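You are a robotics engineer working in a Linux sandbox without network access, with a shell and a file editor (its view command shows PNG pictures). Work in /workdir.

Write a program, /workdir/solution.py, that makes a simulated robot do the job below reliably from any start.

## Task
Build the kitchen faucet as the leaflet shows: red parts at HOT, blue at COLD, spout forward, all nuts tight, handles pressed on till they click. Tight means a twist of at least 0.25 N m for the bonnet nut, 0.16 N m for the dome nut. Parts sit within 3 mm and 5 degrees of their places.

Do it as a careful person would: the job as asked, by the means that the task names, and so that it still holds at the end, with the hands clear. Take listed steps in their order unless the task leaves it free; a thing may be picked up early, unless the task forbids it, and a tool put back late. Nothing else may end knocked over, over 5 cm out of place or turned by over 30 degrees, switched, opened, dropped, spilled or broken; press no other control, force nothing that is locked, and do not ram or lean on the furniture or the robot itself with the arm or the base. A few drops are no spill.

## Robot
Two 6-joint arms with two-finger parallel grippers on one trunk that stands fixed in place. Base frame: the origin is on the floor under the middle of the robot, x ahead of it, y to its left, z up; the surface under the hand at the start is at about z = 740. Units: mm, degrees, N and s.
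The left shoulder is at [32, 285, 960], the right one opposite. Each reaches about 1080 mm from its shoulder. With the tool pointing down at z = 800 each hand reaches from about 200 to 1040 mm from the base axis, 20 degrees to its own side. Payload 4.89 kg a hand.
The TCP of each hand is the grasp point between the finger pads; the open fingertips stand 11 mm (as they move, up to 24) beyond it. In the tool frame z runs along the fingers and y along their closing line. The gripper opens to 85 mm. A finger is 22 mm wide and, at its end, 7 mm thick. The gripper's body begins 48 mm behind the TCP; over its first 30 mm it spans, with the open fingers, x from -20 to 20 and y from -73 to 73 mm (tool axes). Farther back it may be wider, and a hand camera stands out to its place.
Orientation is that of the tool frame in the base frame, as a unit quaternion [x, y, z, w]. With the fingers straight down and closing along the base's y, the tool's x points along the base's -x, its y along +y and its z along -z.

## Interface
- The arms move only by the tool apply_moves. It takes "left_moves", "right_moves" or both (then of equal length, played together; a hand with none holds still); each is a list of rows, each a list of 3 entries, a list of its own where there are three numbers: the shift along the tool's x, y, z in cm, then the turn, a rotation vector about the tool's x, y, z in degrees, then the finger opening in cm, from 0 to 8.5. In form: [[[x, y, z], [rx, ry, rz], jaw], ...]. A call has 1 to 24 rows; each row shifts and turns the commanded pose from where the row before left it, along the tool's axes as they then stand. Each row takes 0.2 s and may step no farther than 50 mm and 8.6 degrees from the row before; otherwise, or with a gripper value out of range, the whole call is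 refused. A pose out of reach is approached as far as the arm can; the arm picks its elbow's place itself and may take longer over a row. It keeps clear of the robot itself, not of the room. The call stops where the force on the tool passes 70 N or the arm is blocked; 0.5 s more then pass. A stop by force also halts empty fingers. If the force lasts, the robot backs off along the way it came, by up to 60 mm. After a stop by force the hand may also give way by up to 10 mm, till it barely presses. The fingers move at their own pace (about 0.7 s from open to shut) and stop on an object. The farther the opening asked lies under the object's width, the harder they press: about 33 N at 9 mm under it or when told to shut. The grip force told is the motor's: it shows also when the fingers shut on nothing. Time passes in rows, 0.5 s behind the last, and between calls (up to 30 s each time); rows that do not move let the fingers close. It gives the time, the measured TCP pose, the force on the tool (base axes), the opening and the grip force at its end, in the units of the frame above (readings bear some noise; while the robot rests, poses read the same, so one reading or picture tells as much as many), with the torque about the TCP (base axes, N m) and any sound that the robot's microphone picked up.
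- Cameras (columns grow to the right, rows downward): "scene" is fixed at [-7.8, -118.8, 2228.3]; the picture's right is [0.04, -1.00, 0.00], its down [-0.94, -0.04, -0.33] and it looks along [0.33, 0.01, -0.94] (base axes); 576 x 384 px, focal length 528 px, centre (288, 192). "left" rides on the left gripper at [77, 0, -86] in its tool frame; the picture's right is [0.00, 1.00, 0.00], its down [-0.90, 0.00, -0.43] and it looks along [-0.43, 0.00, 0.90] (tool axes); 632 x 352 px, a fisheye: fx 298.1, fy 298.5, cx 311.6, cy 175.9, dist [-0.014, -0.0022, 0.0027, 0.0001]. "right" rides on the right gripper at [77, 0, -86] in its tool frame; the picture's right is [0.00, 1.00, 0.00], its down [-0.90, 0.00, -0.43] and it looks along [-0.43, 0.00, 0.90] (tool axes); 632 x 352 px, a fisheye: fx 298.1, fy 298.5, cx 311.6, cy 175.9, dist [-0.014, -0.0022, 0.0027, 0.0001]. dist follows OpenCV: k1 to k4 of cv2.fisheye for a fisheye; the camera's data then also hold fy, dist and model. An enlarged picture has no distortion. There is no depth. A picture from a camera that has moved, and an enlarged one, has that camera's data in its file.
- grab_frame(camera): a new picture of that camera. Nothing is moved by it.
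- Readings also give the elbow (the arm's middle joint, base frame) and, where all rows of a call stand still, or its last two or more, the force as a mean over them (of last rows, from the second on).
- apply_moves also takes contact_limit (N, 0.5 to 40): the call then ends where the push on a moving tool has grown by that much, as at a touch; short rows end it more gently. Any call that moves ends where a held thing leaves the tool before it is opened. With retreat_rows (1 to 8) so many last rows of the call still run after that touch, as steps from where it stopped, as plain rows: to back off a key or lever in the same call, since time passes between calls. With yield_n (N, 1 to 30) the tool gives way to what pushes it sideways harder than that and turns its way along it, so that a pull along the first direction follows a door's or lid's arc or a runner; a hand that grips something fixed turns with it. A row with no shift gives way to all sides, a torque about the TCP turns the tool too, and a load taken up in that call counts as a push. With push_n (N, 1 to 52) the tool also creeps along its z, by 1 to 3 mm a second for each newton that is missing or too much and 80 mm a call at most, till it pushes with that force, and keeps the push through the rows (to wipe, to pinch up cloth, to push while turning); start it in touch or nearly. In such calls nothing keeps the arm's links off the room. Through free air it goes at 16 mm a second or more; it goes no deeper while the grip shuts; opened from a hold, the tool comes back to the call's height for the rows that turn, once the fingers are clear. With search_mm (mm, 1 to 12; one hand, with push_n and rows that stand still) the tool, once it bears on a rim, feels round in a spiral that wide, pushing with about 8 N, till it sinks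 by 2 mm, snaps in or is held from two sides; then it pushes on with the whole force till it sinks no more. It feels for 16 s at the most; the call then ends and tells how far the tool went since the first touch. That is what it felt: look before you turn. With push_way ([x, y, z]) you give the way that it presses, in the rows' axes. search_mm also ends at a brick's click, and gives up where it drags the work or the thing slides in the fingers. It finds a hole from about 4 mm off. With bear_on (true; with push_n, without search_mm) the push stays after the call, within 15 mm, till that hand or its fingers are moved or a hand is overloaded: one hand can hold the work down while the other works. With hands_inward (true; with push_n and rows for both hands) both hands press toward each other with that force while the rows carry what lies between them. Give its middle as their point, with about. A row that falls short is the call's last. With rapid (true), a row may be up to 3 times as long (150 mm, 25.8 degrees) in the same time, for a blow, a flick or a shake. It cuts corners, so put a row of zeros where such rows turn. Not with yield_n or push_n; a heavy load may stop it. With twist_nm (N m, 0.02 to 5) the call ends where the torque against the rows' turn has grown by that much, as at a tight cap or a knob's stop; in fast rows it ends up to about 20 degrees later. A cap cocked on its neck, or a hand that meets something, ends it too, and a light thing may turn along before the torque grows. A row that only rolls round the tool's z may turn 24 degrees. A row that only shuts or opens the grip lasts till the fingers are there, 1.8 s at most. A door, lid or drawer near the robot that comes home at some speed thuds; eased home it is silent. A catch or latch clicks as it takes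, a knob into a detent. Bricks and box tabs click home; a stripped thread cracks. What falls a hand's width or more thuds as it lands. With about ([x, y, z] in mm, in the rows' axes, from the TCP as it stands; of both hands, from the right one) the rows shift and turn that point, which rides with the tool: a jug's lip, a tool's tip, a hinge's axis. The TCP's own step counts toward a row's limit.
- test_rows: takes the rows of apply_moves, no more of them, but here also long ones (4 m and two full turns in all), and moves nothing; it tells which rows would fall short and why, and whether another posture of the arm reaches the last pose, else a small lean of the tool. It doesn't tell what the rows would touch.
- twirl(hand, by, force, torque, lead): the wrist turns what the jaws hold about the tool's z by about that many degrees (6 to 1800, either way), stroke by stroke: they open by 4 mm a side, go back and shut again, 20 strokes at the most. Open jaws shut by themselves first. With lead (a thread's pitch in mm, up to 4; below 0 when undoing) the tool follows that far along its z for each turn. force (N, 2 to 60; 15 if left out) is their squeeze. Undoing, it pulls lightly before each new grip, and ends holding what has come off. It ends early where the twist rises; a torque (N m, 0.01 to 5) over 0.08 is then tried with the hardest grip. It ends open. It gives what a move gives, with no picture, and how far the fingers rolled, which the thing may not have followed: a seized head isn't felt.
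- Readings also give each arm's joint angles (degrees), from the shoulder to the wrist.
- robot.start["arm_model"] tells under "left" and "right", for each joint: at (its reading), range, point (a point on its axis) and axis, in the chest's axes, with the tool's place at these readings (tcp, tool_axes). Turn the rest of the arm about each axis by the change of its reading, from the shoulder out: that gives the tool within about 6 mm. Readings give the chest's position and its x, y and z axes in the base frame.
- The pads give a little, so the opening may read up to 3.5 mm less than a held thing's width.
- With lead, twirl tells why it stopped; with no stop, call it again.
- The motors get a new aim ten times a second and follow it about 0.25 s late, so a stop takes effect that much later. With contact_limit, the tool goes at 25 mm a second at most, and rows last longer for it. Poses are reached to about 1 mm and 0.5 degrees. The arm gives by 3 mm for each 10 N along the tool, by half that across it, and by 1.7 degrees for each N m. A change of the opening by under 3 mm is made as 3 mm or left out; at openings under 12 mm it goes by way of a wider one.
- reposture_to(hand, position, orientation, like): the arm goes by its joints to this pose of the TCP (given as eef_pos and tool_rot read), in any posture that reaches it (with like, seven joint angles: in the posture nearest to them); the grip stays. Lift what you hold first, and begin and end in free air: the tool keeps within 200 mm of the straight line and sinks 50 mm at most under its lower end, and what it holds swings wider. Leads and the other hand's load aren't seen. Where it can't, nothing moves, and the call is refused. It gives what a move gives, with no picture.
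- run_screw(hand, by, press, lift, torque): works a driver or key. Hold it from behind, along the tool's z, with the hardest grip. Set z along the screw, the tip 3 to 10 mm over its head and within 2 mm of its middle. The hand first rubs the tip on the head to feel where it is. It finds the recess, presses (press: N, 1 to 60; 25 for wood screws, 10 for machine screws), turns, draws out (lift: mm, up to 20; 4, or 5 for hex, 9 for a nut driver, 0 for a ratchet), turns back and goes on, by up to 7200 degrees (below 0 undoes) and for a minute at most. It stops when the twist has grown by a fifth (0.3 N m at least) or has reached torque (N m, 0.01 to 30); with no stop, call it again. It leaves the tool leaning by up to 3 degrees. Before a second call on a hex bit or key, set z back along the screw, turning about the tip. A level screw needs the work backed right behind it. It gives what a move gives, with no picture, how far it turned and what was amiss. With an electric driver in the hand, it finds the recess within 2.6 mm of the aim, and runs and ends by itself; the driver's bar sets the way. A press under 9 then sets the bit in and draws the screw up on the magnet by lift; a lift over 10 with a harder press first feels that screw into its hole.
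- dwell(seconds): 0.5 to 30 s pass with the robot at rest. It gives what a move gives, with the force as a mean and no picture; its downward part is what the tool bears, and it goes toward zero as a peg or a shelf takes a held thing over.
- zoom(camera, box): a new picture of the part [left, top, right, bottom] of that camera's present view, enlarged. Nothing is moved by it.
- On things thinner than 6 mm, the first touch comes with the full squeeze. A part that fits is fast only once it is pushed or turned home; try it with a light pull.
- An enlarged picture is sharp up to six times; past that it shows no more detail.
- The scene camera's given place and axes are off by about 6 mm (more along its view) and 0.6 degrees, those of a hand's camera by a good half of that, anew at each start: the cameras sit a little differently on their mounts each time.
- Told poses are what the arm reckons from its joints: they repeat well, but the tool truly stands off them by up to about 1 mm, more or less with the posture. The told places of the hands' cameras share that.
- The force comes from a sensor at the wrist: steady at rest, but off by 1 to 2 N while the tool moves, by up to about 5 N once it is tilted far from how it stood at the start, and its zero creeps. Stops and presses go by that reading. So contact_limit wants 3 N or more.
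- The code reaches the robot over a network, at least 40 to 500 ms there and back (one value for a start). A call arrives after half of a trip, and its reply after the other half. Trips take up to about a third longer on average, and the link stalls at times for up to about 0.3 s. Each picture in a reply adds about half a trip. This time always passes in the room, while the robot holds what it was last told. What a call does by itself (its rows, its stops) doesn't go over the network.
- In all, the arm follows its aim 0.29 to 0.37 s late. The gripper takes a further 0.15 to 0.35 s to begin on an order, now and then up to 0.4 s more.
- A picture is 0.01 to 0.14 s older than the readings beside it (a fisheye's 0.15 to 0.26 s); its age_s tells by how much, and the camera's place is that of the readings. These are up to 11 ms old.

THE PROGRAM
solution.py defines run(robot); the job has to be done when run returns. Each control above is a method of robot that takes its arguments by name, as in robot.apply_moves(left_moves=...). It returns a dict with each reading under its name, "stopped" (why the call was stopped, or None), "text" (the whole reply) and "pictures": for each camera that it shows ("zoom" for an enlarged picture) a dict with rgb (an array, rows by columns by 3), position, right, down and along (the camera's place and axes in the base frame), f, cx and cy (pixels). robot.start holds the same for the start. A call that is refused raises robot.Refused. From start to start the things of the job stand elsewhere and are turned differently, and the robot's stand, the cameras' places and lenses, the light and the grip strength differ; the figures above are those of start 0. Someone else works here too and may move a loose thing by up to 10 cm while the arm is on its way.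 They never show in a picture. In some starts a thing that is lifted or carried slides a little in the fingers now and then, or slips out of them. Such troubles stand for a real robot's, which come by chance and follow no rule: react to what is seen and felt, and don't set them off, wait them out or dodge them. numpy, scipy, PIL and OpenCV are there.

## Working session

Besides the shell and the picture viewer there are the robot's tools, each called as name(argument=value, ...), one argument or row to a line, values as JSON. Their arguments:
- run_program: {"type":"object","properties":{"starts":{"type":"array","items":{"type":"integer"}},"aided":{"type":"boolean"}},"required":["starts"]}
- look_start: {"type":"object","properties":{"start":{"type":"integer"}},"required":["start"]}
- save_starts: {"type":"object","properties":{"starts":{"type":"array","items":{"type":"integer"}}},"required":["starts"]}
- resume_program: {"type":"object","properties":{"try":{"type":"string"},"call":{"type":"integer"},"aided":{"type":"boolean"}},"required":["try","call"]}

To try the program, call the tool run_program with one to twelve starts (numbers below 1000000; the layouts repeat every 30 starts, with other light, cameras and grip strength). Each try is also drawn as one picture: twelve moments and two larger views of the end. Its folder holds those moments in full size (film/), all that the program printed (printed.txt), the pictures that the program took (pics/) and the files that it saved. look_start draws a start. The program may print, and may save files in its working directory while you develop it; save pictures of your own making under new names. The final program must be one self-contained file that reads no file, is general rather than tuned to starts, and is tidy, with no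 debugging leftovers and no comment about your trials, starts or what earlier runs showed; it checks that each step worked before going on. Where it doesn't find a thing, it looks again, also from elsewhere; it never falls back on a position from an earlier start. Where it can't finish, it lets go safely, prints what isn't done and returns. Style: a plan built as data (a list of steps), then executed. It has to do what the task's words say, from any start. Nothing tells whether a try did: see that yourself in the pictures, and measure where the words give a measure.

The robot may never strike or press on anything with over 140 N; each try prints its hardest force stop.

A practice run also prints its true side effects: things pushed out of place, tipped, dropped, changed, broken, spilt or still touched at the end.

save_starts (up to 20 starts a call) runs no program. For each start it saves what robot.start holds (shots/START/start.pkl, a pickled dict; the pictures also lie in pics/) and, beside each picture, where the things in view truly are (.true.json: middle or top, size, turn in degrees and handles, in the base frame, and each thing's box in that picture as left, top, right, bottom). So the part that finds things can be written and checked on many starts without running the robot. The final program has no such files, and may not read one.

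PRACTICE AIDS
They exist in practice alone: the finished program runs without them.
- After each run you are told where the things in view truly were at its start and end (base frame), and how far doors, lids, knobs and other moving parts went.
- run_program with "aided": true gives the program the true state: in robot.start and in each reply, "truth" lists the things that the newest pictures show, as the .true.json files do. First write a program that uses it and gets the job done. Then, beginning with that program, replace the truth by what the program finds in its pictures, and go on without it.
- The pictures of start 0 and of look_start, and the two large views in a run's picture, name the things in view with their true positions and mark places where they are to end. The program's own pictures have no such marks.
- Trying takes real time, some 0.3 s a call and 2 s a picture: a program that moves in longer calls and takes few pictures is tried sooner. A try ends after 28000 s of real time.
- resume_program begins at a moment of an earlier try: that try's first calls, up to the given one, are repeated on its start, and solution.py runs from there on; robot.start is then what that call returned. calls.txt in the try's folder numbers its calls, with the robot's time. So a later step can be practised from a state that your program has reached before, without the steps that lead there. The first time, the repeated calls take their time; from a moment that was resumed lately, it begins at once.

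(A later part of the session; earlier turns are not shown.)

```bash
cd /workdir; wc -l dev/src/*; cat dev/src/00_head.py dev/src/10_hand.py dev/src/20_shapes.py dev/src/25_parts.py
```

```text
  147 dev/src/00_head.py
  209 dev/src/10_hand.py
  218 dev/src/20_shapes.py
   25 dev/src/25_parts.py
  113 dev/src/28_chart.py
   44 dev/src/30_calib.py
  315 dev/src/35_room.py
  158 dev/src/40_motion.py
  160 dev/src/45_grips.py
  412 dev/src/50_job.py
   67 dev/src/60_plan.py
 1868 total
"""Builds the kitchen faucet as its leaflet shows.

Lengths are in mm, angles in degrees, forces in N; places are in the base frame.
"""
import contextlib
import functools
import heapq
import itertools
from dataclasses import dataclass, field

import cv2
import numpy as np
from scipy import ndimage
from scipy.optimize import least_squares
from scipy.spatial.transform import Rotation

TABLE = 740.0
UP = np.array([0.0, 0.0, 1.0])
DOWNWARD = np.diag([-1.0, 1.0, -1.0])


class Setback(Exception):
    """Something did not work out; the step may be tried again."""


# ---------------------------------------------------------------- geometry

def turn(vector):
    """Rotation matrix of a rotation vector."""
    return Rotation.from_rotvec(np.asarray(vector, float), degrees=True).as_matrix()


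def turn_of(matrix):
    return Rotation.from_matrix(matrix).as_rotvec(degrees=True)


def unit(vector):
    vector = np.asarray(vector, float)
    return vector / np.maximum(np.linalg.norm(vector, axis=-1, keepdims=True), 1e-9)


def wrap(angle):
    return (angle + 180.0) % 360.0 - 180.0


def heading(vector):
    return np.degrees(np.arctan2(vector[..., 1], vector[..., 0]))


def angle_between(a, b):
    return np.degrees(np.arccos(np.clip(np.sum(unit(a) * unit(b), -1), -1.0, 1.0)))


def swing(a, b, short=0.0):
    """The least rotation that takes direction a to direction b, or to within short of it."""
    axis = np.cross(a, b)
    if np.linalg.norm(axis) < 1e-6:
        axis = np.cross(a, [0.6, 0.48, 0.64])
    return turn(unit(axis) * max(angle_between(a, b) - short, 0.0))


def at(place, z):
    return np.array([place[0], place[1], z], float)


def gap(a, b):
    """Level distance between places."""
    return np.linalg.norm(np.asarray(a)[..., :2] - np.asarray(b)[..., :2], axis=-1)


def ramp(values, start, end):
    return np.clip((values - start) / (end - start), 0.0, 1.0)


def subdivided(line, step):
    """The points of a line, with more between them so that none is over a step from the next."""
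    pieces = [np.linspace(a, b, int(np.linalg.norm(b - a) / step) + 1, endpoint=False) for a, b in zip(line, line[1:])]
    return np.vstack(pieces + [line[-1:]])


def circle_points(circles, count):
    """Points round circles (radius, height) about the z axis."""
    angles = np.linspace(0, 2 * np.pi, count, endpoint=False)
    return np.vstack([np.stack(np.broadcast_arrays(r * np.cos(angles), r * np.sin(angles), z), -1) for r, z in circles])


def level_grid(middle, half_x, half_y, step, z, yaw=0.0):
    """Points of a level rectangle, rows along its x and columns along its y."""
    x, y = np.meshgrid(np.arange(-half_x, half_x + 1e-6, step), np.arange(-half_y, half_y + 1e-6, step),
                       indexing="ij")
    return at(middle, z) + np.stack([x, y, np.zeros_like(x)], -1) @ turn(UP * yaw).T


def tool(yaw=0.0, lean=0.0):
    """Tool axes with the fingers down; a lean swings their tips away from the camera's side."""
    return turn(UP * yaw) @ turn([0.0, -lean, 0.0]) @ DOWNWARD


def yaw_of(axes):
    """How far tool axes are turned about the vertical, whatever their lean."""
    x, z = axes[..., 0], axes[..., 2]
    return heading(-x - x[..., 2:] * (z - UP) / np.maximum(1 - z[..., 2:], 1e-6))


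@dataclass
class Pose:
    """Place and axes of a tool or of a shape's foot; match is how well pictures bore it out."""
    place: np.ndarray
    axes: np.ndarray = field(default_factory=lambda: np.eye(3))
    match: float = 0.0

    @property
    def axis(self):
        return self.axes[:, 2]

    @property
    def tilt(self):
        return angle_between(self.axis, UP)

    @property
    def sure(self):
        return self.match > 0.55

    @property
    def inverse(self):
        return self.relative(Pose(np.zeros(3)))

    def apply(self, points):
        return self.place + np.asarray(points, float) @ self.axes.T

    def local(self, points):
        return (points - self.place) @ self.axes

    def carrying(self, inner):
        """A pose that is given in this one's axes, in the base frame."""
        return Pose(self.apply(inner.place), self.axes @ inner.axes, inner.match)

    def relative(self, outer):
        """A pose of the base frame in this one's axes."""
        return Pose(self.local(outer.place), self.axes.T @ outer.axes, outer.match)

    def moved(self, twist):
        return Pose(self.place + twist[:3], turn(np.degrees(twist[3:])) @ self.axes, self.match)


def best_of(poses):
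    return max(poses, key=lambda pose: pose.match)


# ---------------------------------------------------------------- pictures

CAMERA_PLACE = np.array([76.7, 0.0, -86.1])
CAMERA_AXES = turn([0.0, -25.5, 0.0]) @ np.array([[0.0, -1.0, 0.0], [1.0, 0.0, 0.0], [0.0, 0.0, 1.0]])


def sample(image, pixels):
    pixels = pixels.astype(np.float32)
    return cv2.remap(image, pixels[..., 0], pixels[..., 1], cv2.INTER_LINEAR, borderMode=cv2.BORDER_REPLICATE)


class View:
    """An enlarged picture of a hand camera, with the hand's pose and opening.

    screens: things that are known to stand in the picture and hide what lies behind them.
    """

    def __init__(self, picture, opening, mount):
        self.rgb = np.asarray(picture["rgb"])
        self.focal = picture["f"]
        self.middle = np.array([picture["cx"], picture["cy"]]) - 0.5
        u, _, v = np.linalg.svd(np.array([picture[key] for key in ("right", "down", "along")]).T)
        self.tool_axes = u @ v @ CAMERA_AXES.T
        self.tool_place = np.array(picture["position"]) - self.tool_axes @ CAMERA_PLACE
        self.opening, self.screens = opening, []
        self.mount_at(mount)

    def smoothed(self, sigma):
        """The picture's square root, which evens out light and shade, blurred by about sigma; and the grain left."""
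        return self.blurred(round(2 * np.log2(max(sigma, 0.9))))

    @functools.lru_cache(12)
    def blurred(self, level):
        image = cv2.GaussianBlur(np.sqrt(self.rgb + np.float32(10)), (0, 0), 2 ** (level / 2))
        return image, float(np.median(np.linalg.norm(np.gradient(image[::5], axis=1), axis=-1)))

    def mount_at(self, mount):
        """Places the camera on the tool, given its shift and turn from the drawing."""
        self.place = self.tool_place + self.tool_axes @ (CAMERA_PLACE + mount[:3])
        self.axes = self.tool_axes @ turn(mount[3:]) @ CAMERA_AXES

    def project(self, points):
        local = (points - self.place) @ self.axes
        return self.middle + self.focal * local[..., :2] / np.maximum(local[..., 2:], 1e-3)

    def on_level(self, pixels, z):
        """Where the rays through the pixels meet the height z."""
        flat = (np.asarray(pixels, float) - self.middle) / self.focal
        rays = np.concatenate([flat, np.ones_like(flat[..., :1])], -1) @ self.axes.T
        return self.place + rays * (z - self.place[2]) / rays[..., 2:]


# ---------------------------------------------------------------- hands

def tip_length(opening):
    """How far the fingertips stand beyond the TCP."""
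    return float(np.interp(opening, [10, 20, 30, 40, 50, 60, 70, 85],
                           [24.6, 24.4, 23.8, 22.8, 21.2, 19.2, 16.5, 11.1]))


class Hand:
    """One arm with its gripper and camera.

    aim: the pose that it was last told, about which the joints' steps scatter the tool.
    held: the pose of its load in the tool's axes.
    """

    def __init__(self, robot, name):
        self.robot, self.name = robot, name
        self.side = 1.0 if name == "left" else -1.0
        self.lens = robot.start["pictures"][name]
        self.base = np.add(robot.start["chest position"], robot.start["arm_model"][name]["point"][0])
        self.mount = np.zeros(6)
        self.jaw = 85.0
        self.load = self.held = None
        self.clicks = 0
        self.read(robot.start)

    def read(self, reply):
        self.place = np.array(reply[self.name + "_eef_pos"], float)
        self.axes = Rotation.from_quat(reply[self.name + "_tool_rot"]).as_matrix()
        self.opening = reply[self.name + "_opening"]
        self.clicks += "snap" in reply["text"]
        self.aim = self.pose
        return reply

    def expect(self, aim, travel=0.0):
        """Takes a pose for the aim; the readings count the more against it, the longer the way was."""
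        shift, spin = self.place - aim.place, turn_of(aim.axes.T @ self.axes)
        if np.linalg.norm(shift) < 2.5 and np.linalg.norm(spin) < 0.6:
            self.aim = Pose(aim.place + min(0.25 + travel / 150, 1.0) * shift, aim.axes @ turn(0.25 * spin))

    @property
    def pose(self):
        return Pose(self.place, self.axes)

    @property
    def load_pose(self):
        return self.pose.carrying(self.held)

    @property
    def gripping(self):
        return self.opening > self.jaw + 1.0

    def wrist(self, places, axes):
        """For tool poses: the wrist's first joint, the way to it from the last one, and the axes of the arm's plane."""
        lasts = places - 242.0 * axes[..., 2]
        aside = self.side * np.degrees(np.arcsin(np.minimum(134 / gap(lasts, self.base), 1)))
        planes = turn(np.multiply.outer(heading(lasts - self.base) + aside, UP))
        backs = unit(np.cross(planes[..., 1], axes[..., 2]))
        return lasts + 100.0 * backs, backs, planes

    def twist(self, places, axes):
        """How far the wrist's last joint stands from the middle of its range."""
        return heading(np.einsum("...i,...ij->...j", self.wrist(places, axes)[1], axes))

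    def strain(self, places, axes):
        """A cost that rises toward the arm's limits and the other shoulder; above 20 it probably can't get there."""
        wrists, _, planes = self.wrist(places, axes)
        ahead, above = np.sum((wrists - self.base) * planes[..., 0], -1), wrists[..., 2] - self.base[2]
        spares = [(ahead - np.interp(above, [40, 140], [150, 70])) / 25, (806 - np.hypot(ahead, above)) / 50,
                  (169 - np.abs(self.twist(places, axes))) / 25,
                  (gap(places - 142.0 * axes[..., 2], [147, -317 * self.side]) - 135) / 60]
        return sum(2 * ramp(spare, 1, 0) + 25 * (spare < 0) - 10 * np.minimum(spare, 0) for spare in spares)

    def between(self, start, end, places, shares):
        """Tool axes on the way between two poses, such that the wrist stays within its range."""
        def bearing(points):
            return heading(self.wrist(points, DOWNWARD)[2][..., 0])

        twists = np.array([self.twist(pose.place, pose.axes) for pose in (start, end)])
        twists += wrap([yaw_of(pose.axes) - bearing(pose.place) for pose in (start, end)] - twists)
        upright = [turn(-UP * yaw_of(pose.axes)) @ pose.axes for pose in (start, end)]
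        tilt = turn_of(upright[0].T @ upright[1])
        yaws = bearing(places) + np.interp(shares, [0, 1], twists)
        return turn(yaws[:, None] * UP) @ upright[0] @ turn(shares[:, None] * tilt)

    def rows(self, stops, stride, swivel=8.0):
        """Rows that lead straight from each pose of stops to the next."""
        rows, last = [], self.aim
        for stop in stops:
            shift, spin = stop.place - last.place, turn_of(last.axes.T @ stop.axes)
            count = int(np.ceil(max(np.linalg.norm(shift) / stride, np.linalg.norm(spin) / swivel, 0.5)))
            for k in range(count):
                axes = last.axes @ turn(spin * k / count)
                rows.append([(shift @ axes / count / 10).tolist(), (spin / count).tolist(), self.jaw / 10])
            last = stop
        return rows

    def reaches(self, route, stops):
        """Whether the arm can follow a route and then go through some further poses."""
        sparse = route[:-1:len(route) // 14 + 1] + route[-1:] + stops
        try:
            reply = self.robot.test_rows(**{self.name + "_moves": self.rows(sparse, 1000.0, 170.0)})
        except self.robot.Refused:
            return False
        return "fall short" not in reply["text"]

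    def play(self, rows, **options):
        for first in range(0, len(rows), 24):
            reply = self.read(self.robot.apply_moves(**{self.name + "_moves": rows[first:first + 24]}, **options))
            if self.load and not self.gripping:
                raise Setback(f"the {self.load.name} slipped out of the {self.name} hand")
            if reply["stopped"]:
                break
        return reply

    def still(self, count):
        return [[[0, 0, 0], [0, 0, 0], self.jaw / 10]] * count

    def follow(self, stops, stride=45.0, leeway=6.0):
        """Moves through free air and comes to rest at the last pose."""
        travel = np.linalg.norm(stops[-1].place - self.place)
        reply = self.play(self.rows(stops, stride) + self.still(2))
        if reply["stopped"]:
            raise Setback(f"the {self.name} hand was stopped: {reply['stopped']}")
        if np.linalg.norm(self.place - stops[-1].place) > leeway:
            raise Setback(f"the {self.name} hand fell short")
        self.expect(stops[-1], travel)

    def shift(self, vector):
        self.follow([Pose(self.aim.place + vector, self.aim.axes)], 15.0, leeway=25.0)

    def feel(self, vector, limit=4.0):
        """Moves slowly till a touch; tells whether there was one."""
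        start, way = self.aim, unit(vector)
        touched = self.play(self.rows([Pose(start.place + vector, start.axes)], 3.0), contact_limit=limit)["stopped"]
        self.expect(Pose(start.place + (way * (way @ (self.place - start.place)) if touched else vector), start.axes))
        return bool(touched)

    def set_jaw(self, opening):
        aim, self.jaw = self.aim, float(np.clip(opening, 0.0, 85.0))
        self.play(self.still(1))
        self.expect(aim)

    def look(self, point, radius):
        """An enlarged picture that shows about that radius round a point."""
        axes = self.axes @ turn(self.mount[3:]) @ CAMERA_AXES
        local = (point - self.place - self.axes @ (CAMERA_PLACE + self.mount[:3])) @ axes
        off_axis = np.arctan2(np.hypot(*local[:2]), local[2])
        middle = np.array([self.lens["cx"], self.lens["cy"]]) + self.lens["f"] * off_axis * unit(local[:2])
        half = max(self.lens["f"] * np.arctan(radius / np.linalg.norm(local)), 52.0)
        size = np.array(self.lens["rgb"].shape[1::-1])
        half = np.minimum(half, size / 2)
        middle = np.clip(middle, half, size - half)
        box = [int(round(edge)) for edge in (*(middle - half), *(middle + half))]
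        return View(self.robot.zoom(camera=self.name, box=box)["pictures"]["zoom"], self.opening, self.mount)


# ---------------------------------------------------------------- shapes and their fit to pictures

def directions(count):
    """Unit vectors spread evenly over the sphere, from the top down."""
    z, angles = np.linspace(1, -1, count), 2.39996 * np.arange(count)
    return np.stack([np.sqrt(1 - z ** 2) * np.cos(angles), np.sqrt(1 - z ** 2) * np.sin(angles), z], -1)


class Shape:
    """A turned part.

    outline: its section as (radius, height), from the foot outward and up.
    circles: the sharp edges and colour borders that show in pictures.
    tube: points (x, y, z, radius) along a pipe that is joined to it; the core is the shape without it.
    blur: how far its edges may show off their places, as they do on a pipe that mirrors what is round it.
    """
    GRAIN = 0.1

    def __init__(self, outline, circles, tube=(), spacing=2.0):
        self.outline = np.array(outline, float)
        self.circles, self.spacing = circles, spacing
        self.radius, self.height = self.outline.max(0)
        section = np.zeros((int(self.height / self.GRAIN) + 3, int(self.radius / self.GRAIN) + 3), np.uint8)
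        cv2.fillPoly(section, [np.round(self.outline / self.GRAIN + [0, 1]).astype(np.int32)], 1)
        self.section = cv2.erode(section, np.ones((5, 5))) > 0
        self.tube = np.array(tube, float).reshape(-1, 4)
        self.core, self.blur = (Shape(outline, circles), 1.2) if tube else (self, 0.0)
        self.skeleton = np.vstack([[0, 0, self.height / 2], subdivided(self.tube, 8.0)[:, :3]])
        self.middle = (self.skeleton.min(0) + self.skeleton.max(0)) / 2
        self.size = float(np.linalg.norm(self.surface(3.0) - self.middle, axis=-1).max())

    @functools.cache
    def surface(self, step):
        """Points all over the shape, about a step apart."""
        def turned(section):
            return circle_points(subdivided(np.array(section), step), int(2 * np.pi * np.max(section, 0)[0] / step))

        return np.vstack([turned([*self.outline, self.outline[0]])] + [
            a[:3] + turned([(a[3], 0), (b[3], np.linalg.norm((b - a)[:3]))]) @ swing(UP, (b - a)[:3]).T
            for a, b in zip(self.tube, self.tube[1:])])

    def contains(self, points):
        rows = np.clip(points[..., 2] / self.GRAIN + 1, 0, self.section.shape[0] - 1).astype(int)
        columns = np.hypot(points[..., 0], points[..., 1]) / self.GRAIN
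        inside = self.section[rows, np.minimum(columns, self.section.shape[1] - 1).astype(int)]
        for a, b in zip(self.tube, self.tube[1:]):
            share = np.clip((points - a[:3]) @ (b - a)[:3] / np.sum((b - a)[:3] ** 2), 0, 1)[..., None]
            nearest = a + share * (b - a)
            inside |= np.linalg.norm(points - nearest[..., :3], axis=-1) < nearest[..., 3] - 0.7
        return inside

    def hides(self, points, eye):
        sight = points[:, None] + unit(eye - points)[:, None] * np.geomspace(0.4, 70, 26)[:, None]
        return self.contains(sight).any(1)

    def edges(self, eye):
        """Points and tangents of the edges that show from a place, all in the shape's axes."""
        points = [circle_points([(r, z)], max(16, int(2 * np.pi * r / self.spacing))) for r, z in self.circles]
        tangents = [unit(np.cross(UP, circle)) for circle in points]
        walls = [(np.array([0, 0, a[1], a[0]]), np.array([0, 0, b[1], b[0]]))
                 for a, b in zip(self.outline, self.outline[1:]) if b[1] - a[1] > 2.5 and a[0] == b[0]]
        for a, b in walls + list(zip(self.tube, self.tube[1:])):
            along = unit((b - a)[:3])
            count = max(1, int(np.linalg.norm((b - a)[:3]) / self.spacing))
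            core = a + (b - a) * ((np.arange(count) + 0.5) / count)[:, None]
            toward = eye - core[0, :3]
            toward -= along * (toward @ along)
            sine = core[:, 3:] / max(np.linalg.norm(toward), 1e-6)
            if sine.max() < 0.9:
                for way in (1, -1):
                    outward = sine * unit(toward) + way * np.sqrt(1 - sine ** 2) * np.cross(along, unit(toward))
                    points.append(core[:, :3] + core[:, 3:] * outward)
                    tangents.append(np.tile(along, (count, 1)))
        points, tangents = np.concatenate(points), np.concatenate(tangents)
        shown = ~self.hides(points, eye)
        return points[shown], tangents[shown]


def finger_boxes(opening):
    """The gripper as boxes (low corner, high corner) in the tool's axes."""
    tip, half = tip_length(opening), opening / 2
    right = [([-11.5, half, tip - 40], [11.5, half + 7.5, tip]),
             ([-11.5, half + 7, tip - 45], [11.5, half + 15.5, tip - 7]),
             ([-19.5, half + 4, -60], [19.5, min(half + 30, 73), tip - 36])]
    left = [([a[0], -b[1], a[2]], [b[0], -a[1], b[2]]) for a, b in right]
    return np.array(right + left + [([-38, -64, -110], [30, 64, -50])])


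def shown_in(view, points, shape, margin=1.0):
    """Which points of a shape lie in the picture, and neither behind the gripper nor behind another thing."""
    pixels = view.project(points)
    shown = np.all((pixels > 3) & (pixels < np.array(view.rgb.shape[1::-1]) - 4), axis=-1)
    eye = (view.place - view.tool_place) @ view.tool_axes
    rays = (points - view.place) @ view.tool_axes
    rays = np.where(np.abs(rays) < 1e-6, 1e-6, rays)
    for low, high in finger_boxes(view.opening):
        a, b = (low - margin - eye) / rays, (high + margin - eye) / rays
        enter, leave = np.minimum(a, b).max(-1), np.maximum(a, b).min(-1)
        shown &= ~((enter < leave) & (enter < 1) & (leave > 0))
    for screen in view.screens:
        if screen.shape.core is not shape.core:
            shown &= ~screen.shape.core.hides(screen.pose.local(points), screen.pose.local(view.place))
    return shown


def shown_edges(shape, pose, view):
    points, tangents = shape.edges(pose.local(view.place))
    points, tangents = pose.apply(points), tangents @ pose.axes.T
    shown = shown_in(view, points, shape)
    return points[shown], tangents[shown]


def edge_strength(change, grain):
    change = np.maximum(change - 1.5 * grain, 0)
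    return change / (change + 0.3)


def edge_profiles(shape, pose, views, offsets):
    """Edge strength across every shown edge point, and how each point moves with a twist of the pose."""
    strengths, slopes = [], []
    step = offsets[1] - offsets[0]
    for view in views:
        points, tangents = shown_edges(shape, pose, view)
        if not len(points):
            continue
        across = unit(np.cross(tangents, points - view.place))
        pixel = np.linalg.norm(pose.place - view.place) / view.focal
        image, grain = view.smoothed(0.8 * step / pixel)
        lines = points[:, None] + across[:, None] * offsets[:, None]
        colours = sum(sample(image, view.project(lines + shift * pixel * tangents[:, None]))
                      for shift in (-5.0, -2.5, 0.0, 2.5, 5.0)) / 5
        change = np.linalg.norm(np.gradient(colours, axis=1), axis=-1)
        strengths.append(edge_strength(change * max(1.0, pixel / step), grain * max(1.0, step / pixel)))
        slopes.append(np.hstack([across, np.cross(points - pose.place, across)]))
    if not strengths:
        return np.zeros((1, len(offsets))), np.zeros((1, 6))
    return np.concatenate(strengths), np.concatenate(slopes)


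@functools.lru_cache(4)
def edge_maps(view, shrink):
    """Edge strength in eight directions over a shrunk picture; smooth shading counts for nothing."""
    image, grain = view.smoothed(0.8 * shrink)
    down, right = np.gradient(cv2.resize(image, None, fx=1 / shrink, fy=1 / shrink), axis=(0, 1))
    changes = np.array([np.linalg.norm(right * np.cos(angle) + down * np.sin(angle), axis=-1)
                        for angle in np.float32(np.arange(8) * np.pi / 8)])
    strengths = edge_strength(changes - 0.5 * np.roll(changes, 4, 0), grain * shrink)
    return np.pad(strengths - ndimage.grey_opening(strengths, size=(1, 7, 7)), [(0, 0), (1, 1), (1, 1)])


def slides(shape, pose, views, count, reach, rise=0.0, ground=None):
    """The best few distinct shifts of a pose: level within reach, up or down within rise, or resting on a ground."""
    step = max(0.4, (reach + rise) / 16) if reach < 25 else 1.6
    shifts = level_grid([0, 0], reach, reach, step, 0.0).reshape(-1, 3)
    shifts = np.vstack([shifts + UP * z for z in np.linspace(-rise, rise, 2 * int(0.4 * rise / step) + 1)])
    if ground:
        points = pose.apply(shape.surface(4.0))
        points = points[::len(points) // 100 + 1]
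        shifts[:, 2] = np.max(ground.under(points + shifts[:, None]) - points[:, 2], 1)
    scores, total = np.zeros(len(shifts)), 0
    for view in views:
        points, tangents = (every[::len(every) // 150 + 1] for every in shown_edges(shape, pose, view))
        shrink = max(1, round(step * view.focal / np.linalg.norm(pose.place - view.place)))
        maps = edge_maps(view, shrink)
        ways = np.round(heading(view.project(points + tangents) - view.project(points)) / 22.5 + 4).astype(int) % 8
        pixels = np.clip((view.project(points + shifts[:, None]) + 0.5) / shrink + 1, 0, np.array(maps.shape[:0:-1]) - 1)
        scores += maps[ways, pixels[..., 1].astype(int), pixels[..., 0].astype(int)].sum(1)
        total += len(points)
    found = []
    for _ in range(count):
        best = shifts[scores.argmax()]
        found.append(Pose(pose.place + best, pose.axes, float(scores.max()) / max(total, 1)))
        scores[np.linalg.norm(shifts - best, axis=1) < 2.5 * step] = 0
    return found


LEVEL = np.eye(6)[:2]
SHIFT = np.eye(6)[:3]
FREE = np.eye(6)


def refine(shape, pose, views, freedom=LEVEL, windows=(1.2, 0.8, 0.5, 0.35)):
    """Draws a pose onto the nearest edges, moving it only by the twists in freedom.

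    Its match is the share of the edge points that are met beyond chance, with all directions counting alike.
    """
    damping = np.diag(np.abs(freedom) @ [0.02, 0.02, 0.02, 20, 20, 20])
    pixel = min(np.linalg.norm(pose.place - view.place) / view.focal for view in views)
    for window in windows:
        window = max(window, 1.2 * pixel, shape.blur)
        offsets = np.linspace(-3 * window, 3 * window, 31)
        strengths, slopes = edge_profiles(shape, pose, views, offsets)
        peaks = strengths - ndimage.grey_opening(strengths, size=(1, 21))
        peaks *= strengths >= ndimage.maximum_filter1d(strengths, 3, axis=1)
        peaks[:, [0, -1]] = 0
        ways = np.round(heading(slopes) / 30).astype(int) % 6
        slopes, twist, rows = slopes @ freedom.T, np.zeros(len(freedom)), np.arange(len(peaks))
        for _ in range(8):
            pulls = peaks * np.exp(-0.5 * ((offsets - (slopes @ twist)[:, None]) / window) ** 2)
            best = pulls.argmax(1)
            before, on, after = (strengths[rows, np.clip(best + k, 0, 30)] for k in (-1, 0, 1))
            fraction = 0.5 * (after - before) / np.maximum(2 * on - before - after, 1e-6)
            targets = offsets[best] + np.clip(fraction, -0.5, 0.5) * (offsets[1] - offsets[0])
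            errors = targets - slopes @ twist
            weights = pulls[rows, best] / (1 + (2 * errors / window) ** 2)
            twist = np.linalg.solve(slopes.T * weights @ slopes + damping, slopes.T * weights @ targets)
        pose = pose.moved(twist @ freedom)
    met = (peaks[rows, best] > 0.2) & (np.abs(errors) < window)
    weights = 1 / np.maximum(np.bincount(ways)[ways], 4)
    pose.match = float(max(met @ weights / max(weights.sum(), 5.5) - 0.3 * shape.blur, 0) / (1 - 0.4 * shape.blur))
    return pose


def seek(shape, pose, views, reach, rise=0.0, freedom=LEVEL, windows=(1.2, 0.8, 0.5, 0.35)):
    """The best fit of a shape within reach of a pose."""
    return best_of(refine(shape, guess, views, freedom, windows) for guess in slides(shape, pose, views, 3, reach, rise))


# ---------------------------------------------------------------- the parts

WASHER = Shape([(3.9, 0), (9.7, 0), (9.7, 5.9), (3.9, 5.9)], [(3.9, 0), (9.7, 0), (9.7, 5.9), (3.9, 5.9)], spacing=1.2)
CARTRIDGE = Shape(
    [(0, 0), (8.5, 0), (10, 1.5), (10, 14), (13.5, 14), (13.5, 17), (7, 17), (7, 31), (6, 32), (4, 32), (4, 43.5),
     (2.8, 45), (0, 45)],
    [(10, 1.5), (13.5, 14), (13.5, 17), (7, 17), (7, 31), (6, 32), (2.8, 45)], spacing=1.5)
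BONNET = Shape([(17, 0), (19.5, 0), (19.5, 14), (18.5, 15), (8, 15), (8, 12), (15.5, 12), (15.5, 1.5)],
               [(19.5, 0), (19.5, 14), (18.5, 15), (8, 15), (8, 12), (17, 0), (15.5, 1.5)])
COVER = Shape([(23, 0), (24.7, 0), (24.7, 31.5), (20.6, 35.5), (7.8, 35.5), (7.8, 33), (21.5, 33), (21.5, 1.5)],
              [(24.7, 0), (24.7, 31.5), (20.6, 35.5), (7.8, 35.5), (23, 0), (21.5, 1.5)])
HANDLE = Shape([(5.3, 0), (12, 0), (12, 6), (22.5, 6), (22.5, 22), (18, 26), (0, 26), (0, 13), (5.3, 13)],
               [(22.5, 6), (22.5, 11), (22.5, 17), (22.5, 22), (12, 26), (5.3, 0), (12, 0), (12, 6)])
RING = Shape([(11.7, 0), (18, 0), (18, 4), (11.7, 4)], [(11.7, 0), (18, 0), (18, 4), (11.7, 4)])
DOME = Shape([(12, 0), (18, 0), (18, 16), (14, 20.5), (8, 22.3), (0, 23), (0, 12), (10.5, 12), (10.5, 1.5)],
             [(18, 0), (18, 16), (12, 0), (10.5, 1.5)])
SPOUT = Shape([(12.4, 0), (18.3, 0), (19, 0.7), (19, 29.3), (18.3, 30), (12.4, 30), (11.7, 29.3), (11.7, 0.7)],
              [(11.7, 0.7), (19, 0.7), (19, 29.3), (12.4, 30)],
              tube=[(19, 0, 15.2, 8.2), (45, 0, 16, 8.2), (142.5, 0, 63.2, 8.2), (158, 0, 62.6, 8.2),
                    (163, 0, 60.3, 8.2), (165, 0, 55, 8.2), (165, 0, 43, 8.2), (165, 0, 42.9, 12), (165, 0, 29.5, 12)])
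VALVE = Shape([(0, 0), (14.8, 0), (14.8, 22.4), (13.5, 24), (11.8, 24), (10.6, 22.6), (10.6, 4), (0, 4)],
              [(14.8, 22.4), (13.5, 24), (11.8, 24), (10.6, 22.6)], spacing=1.5)
POST = Shape([(0, 0), (11, 0), (11, 36.5), (9.4, 37), (9.4, 46), (8, 48), (0, 48)], [(9.4, 46), (8, 48)], spacing=1.2)
```

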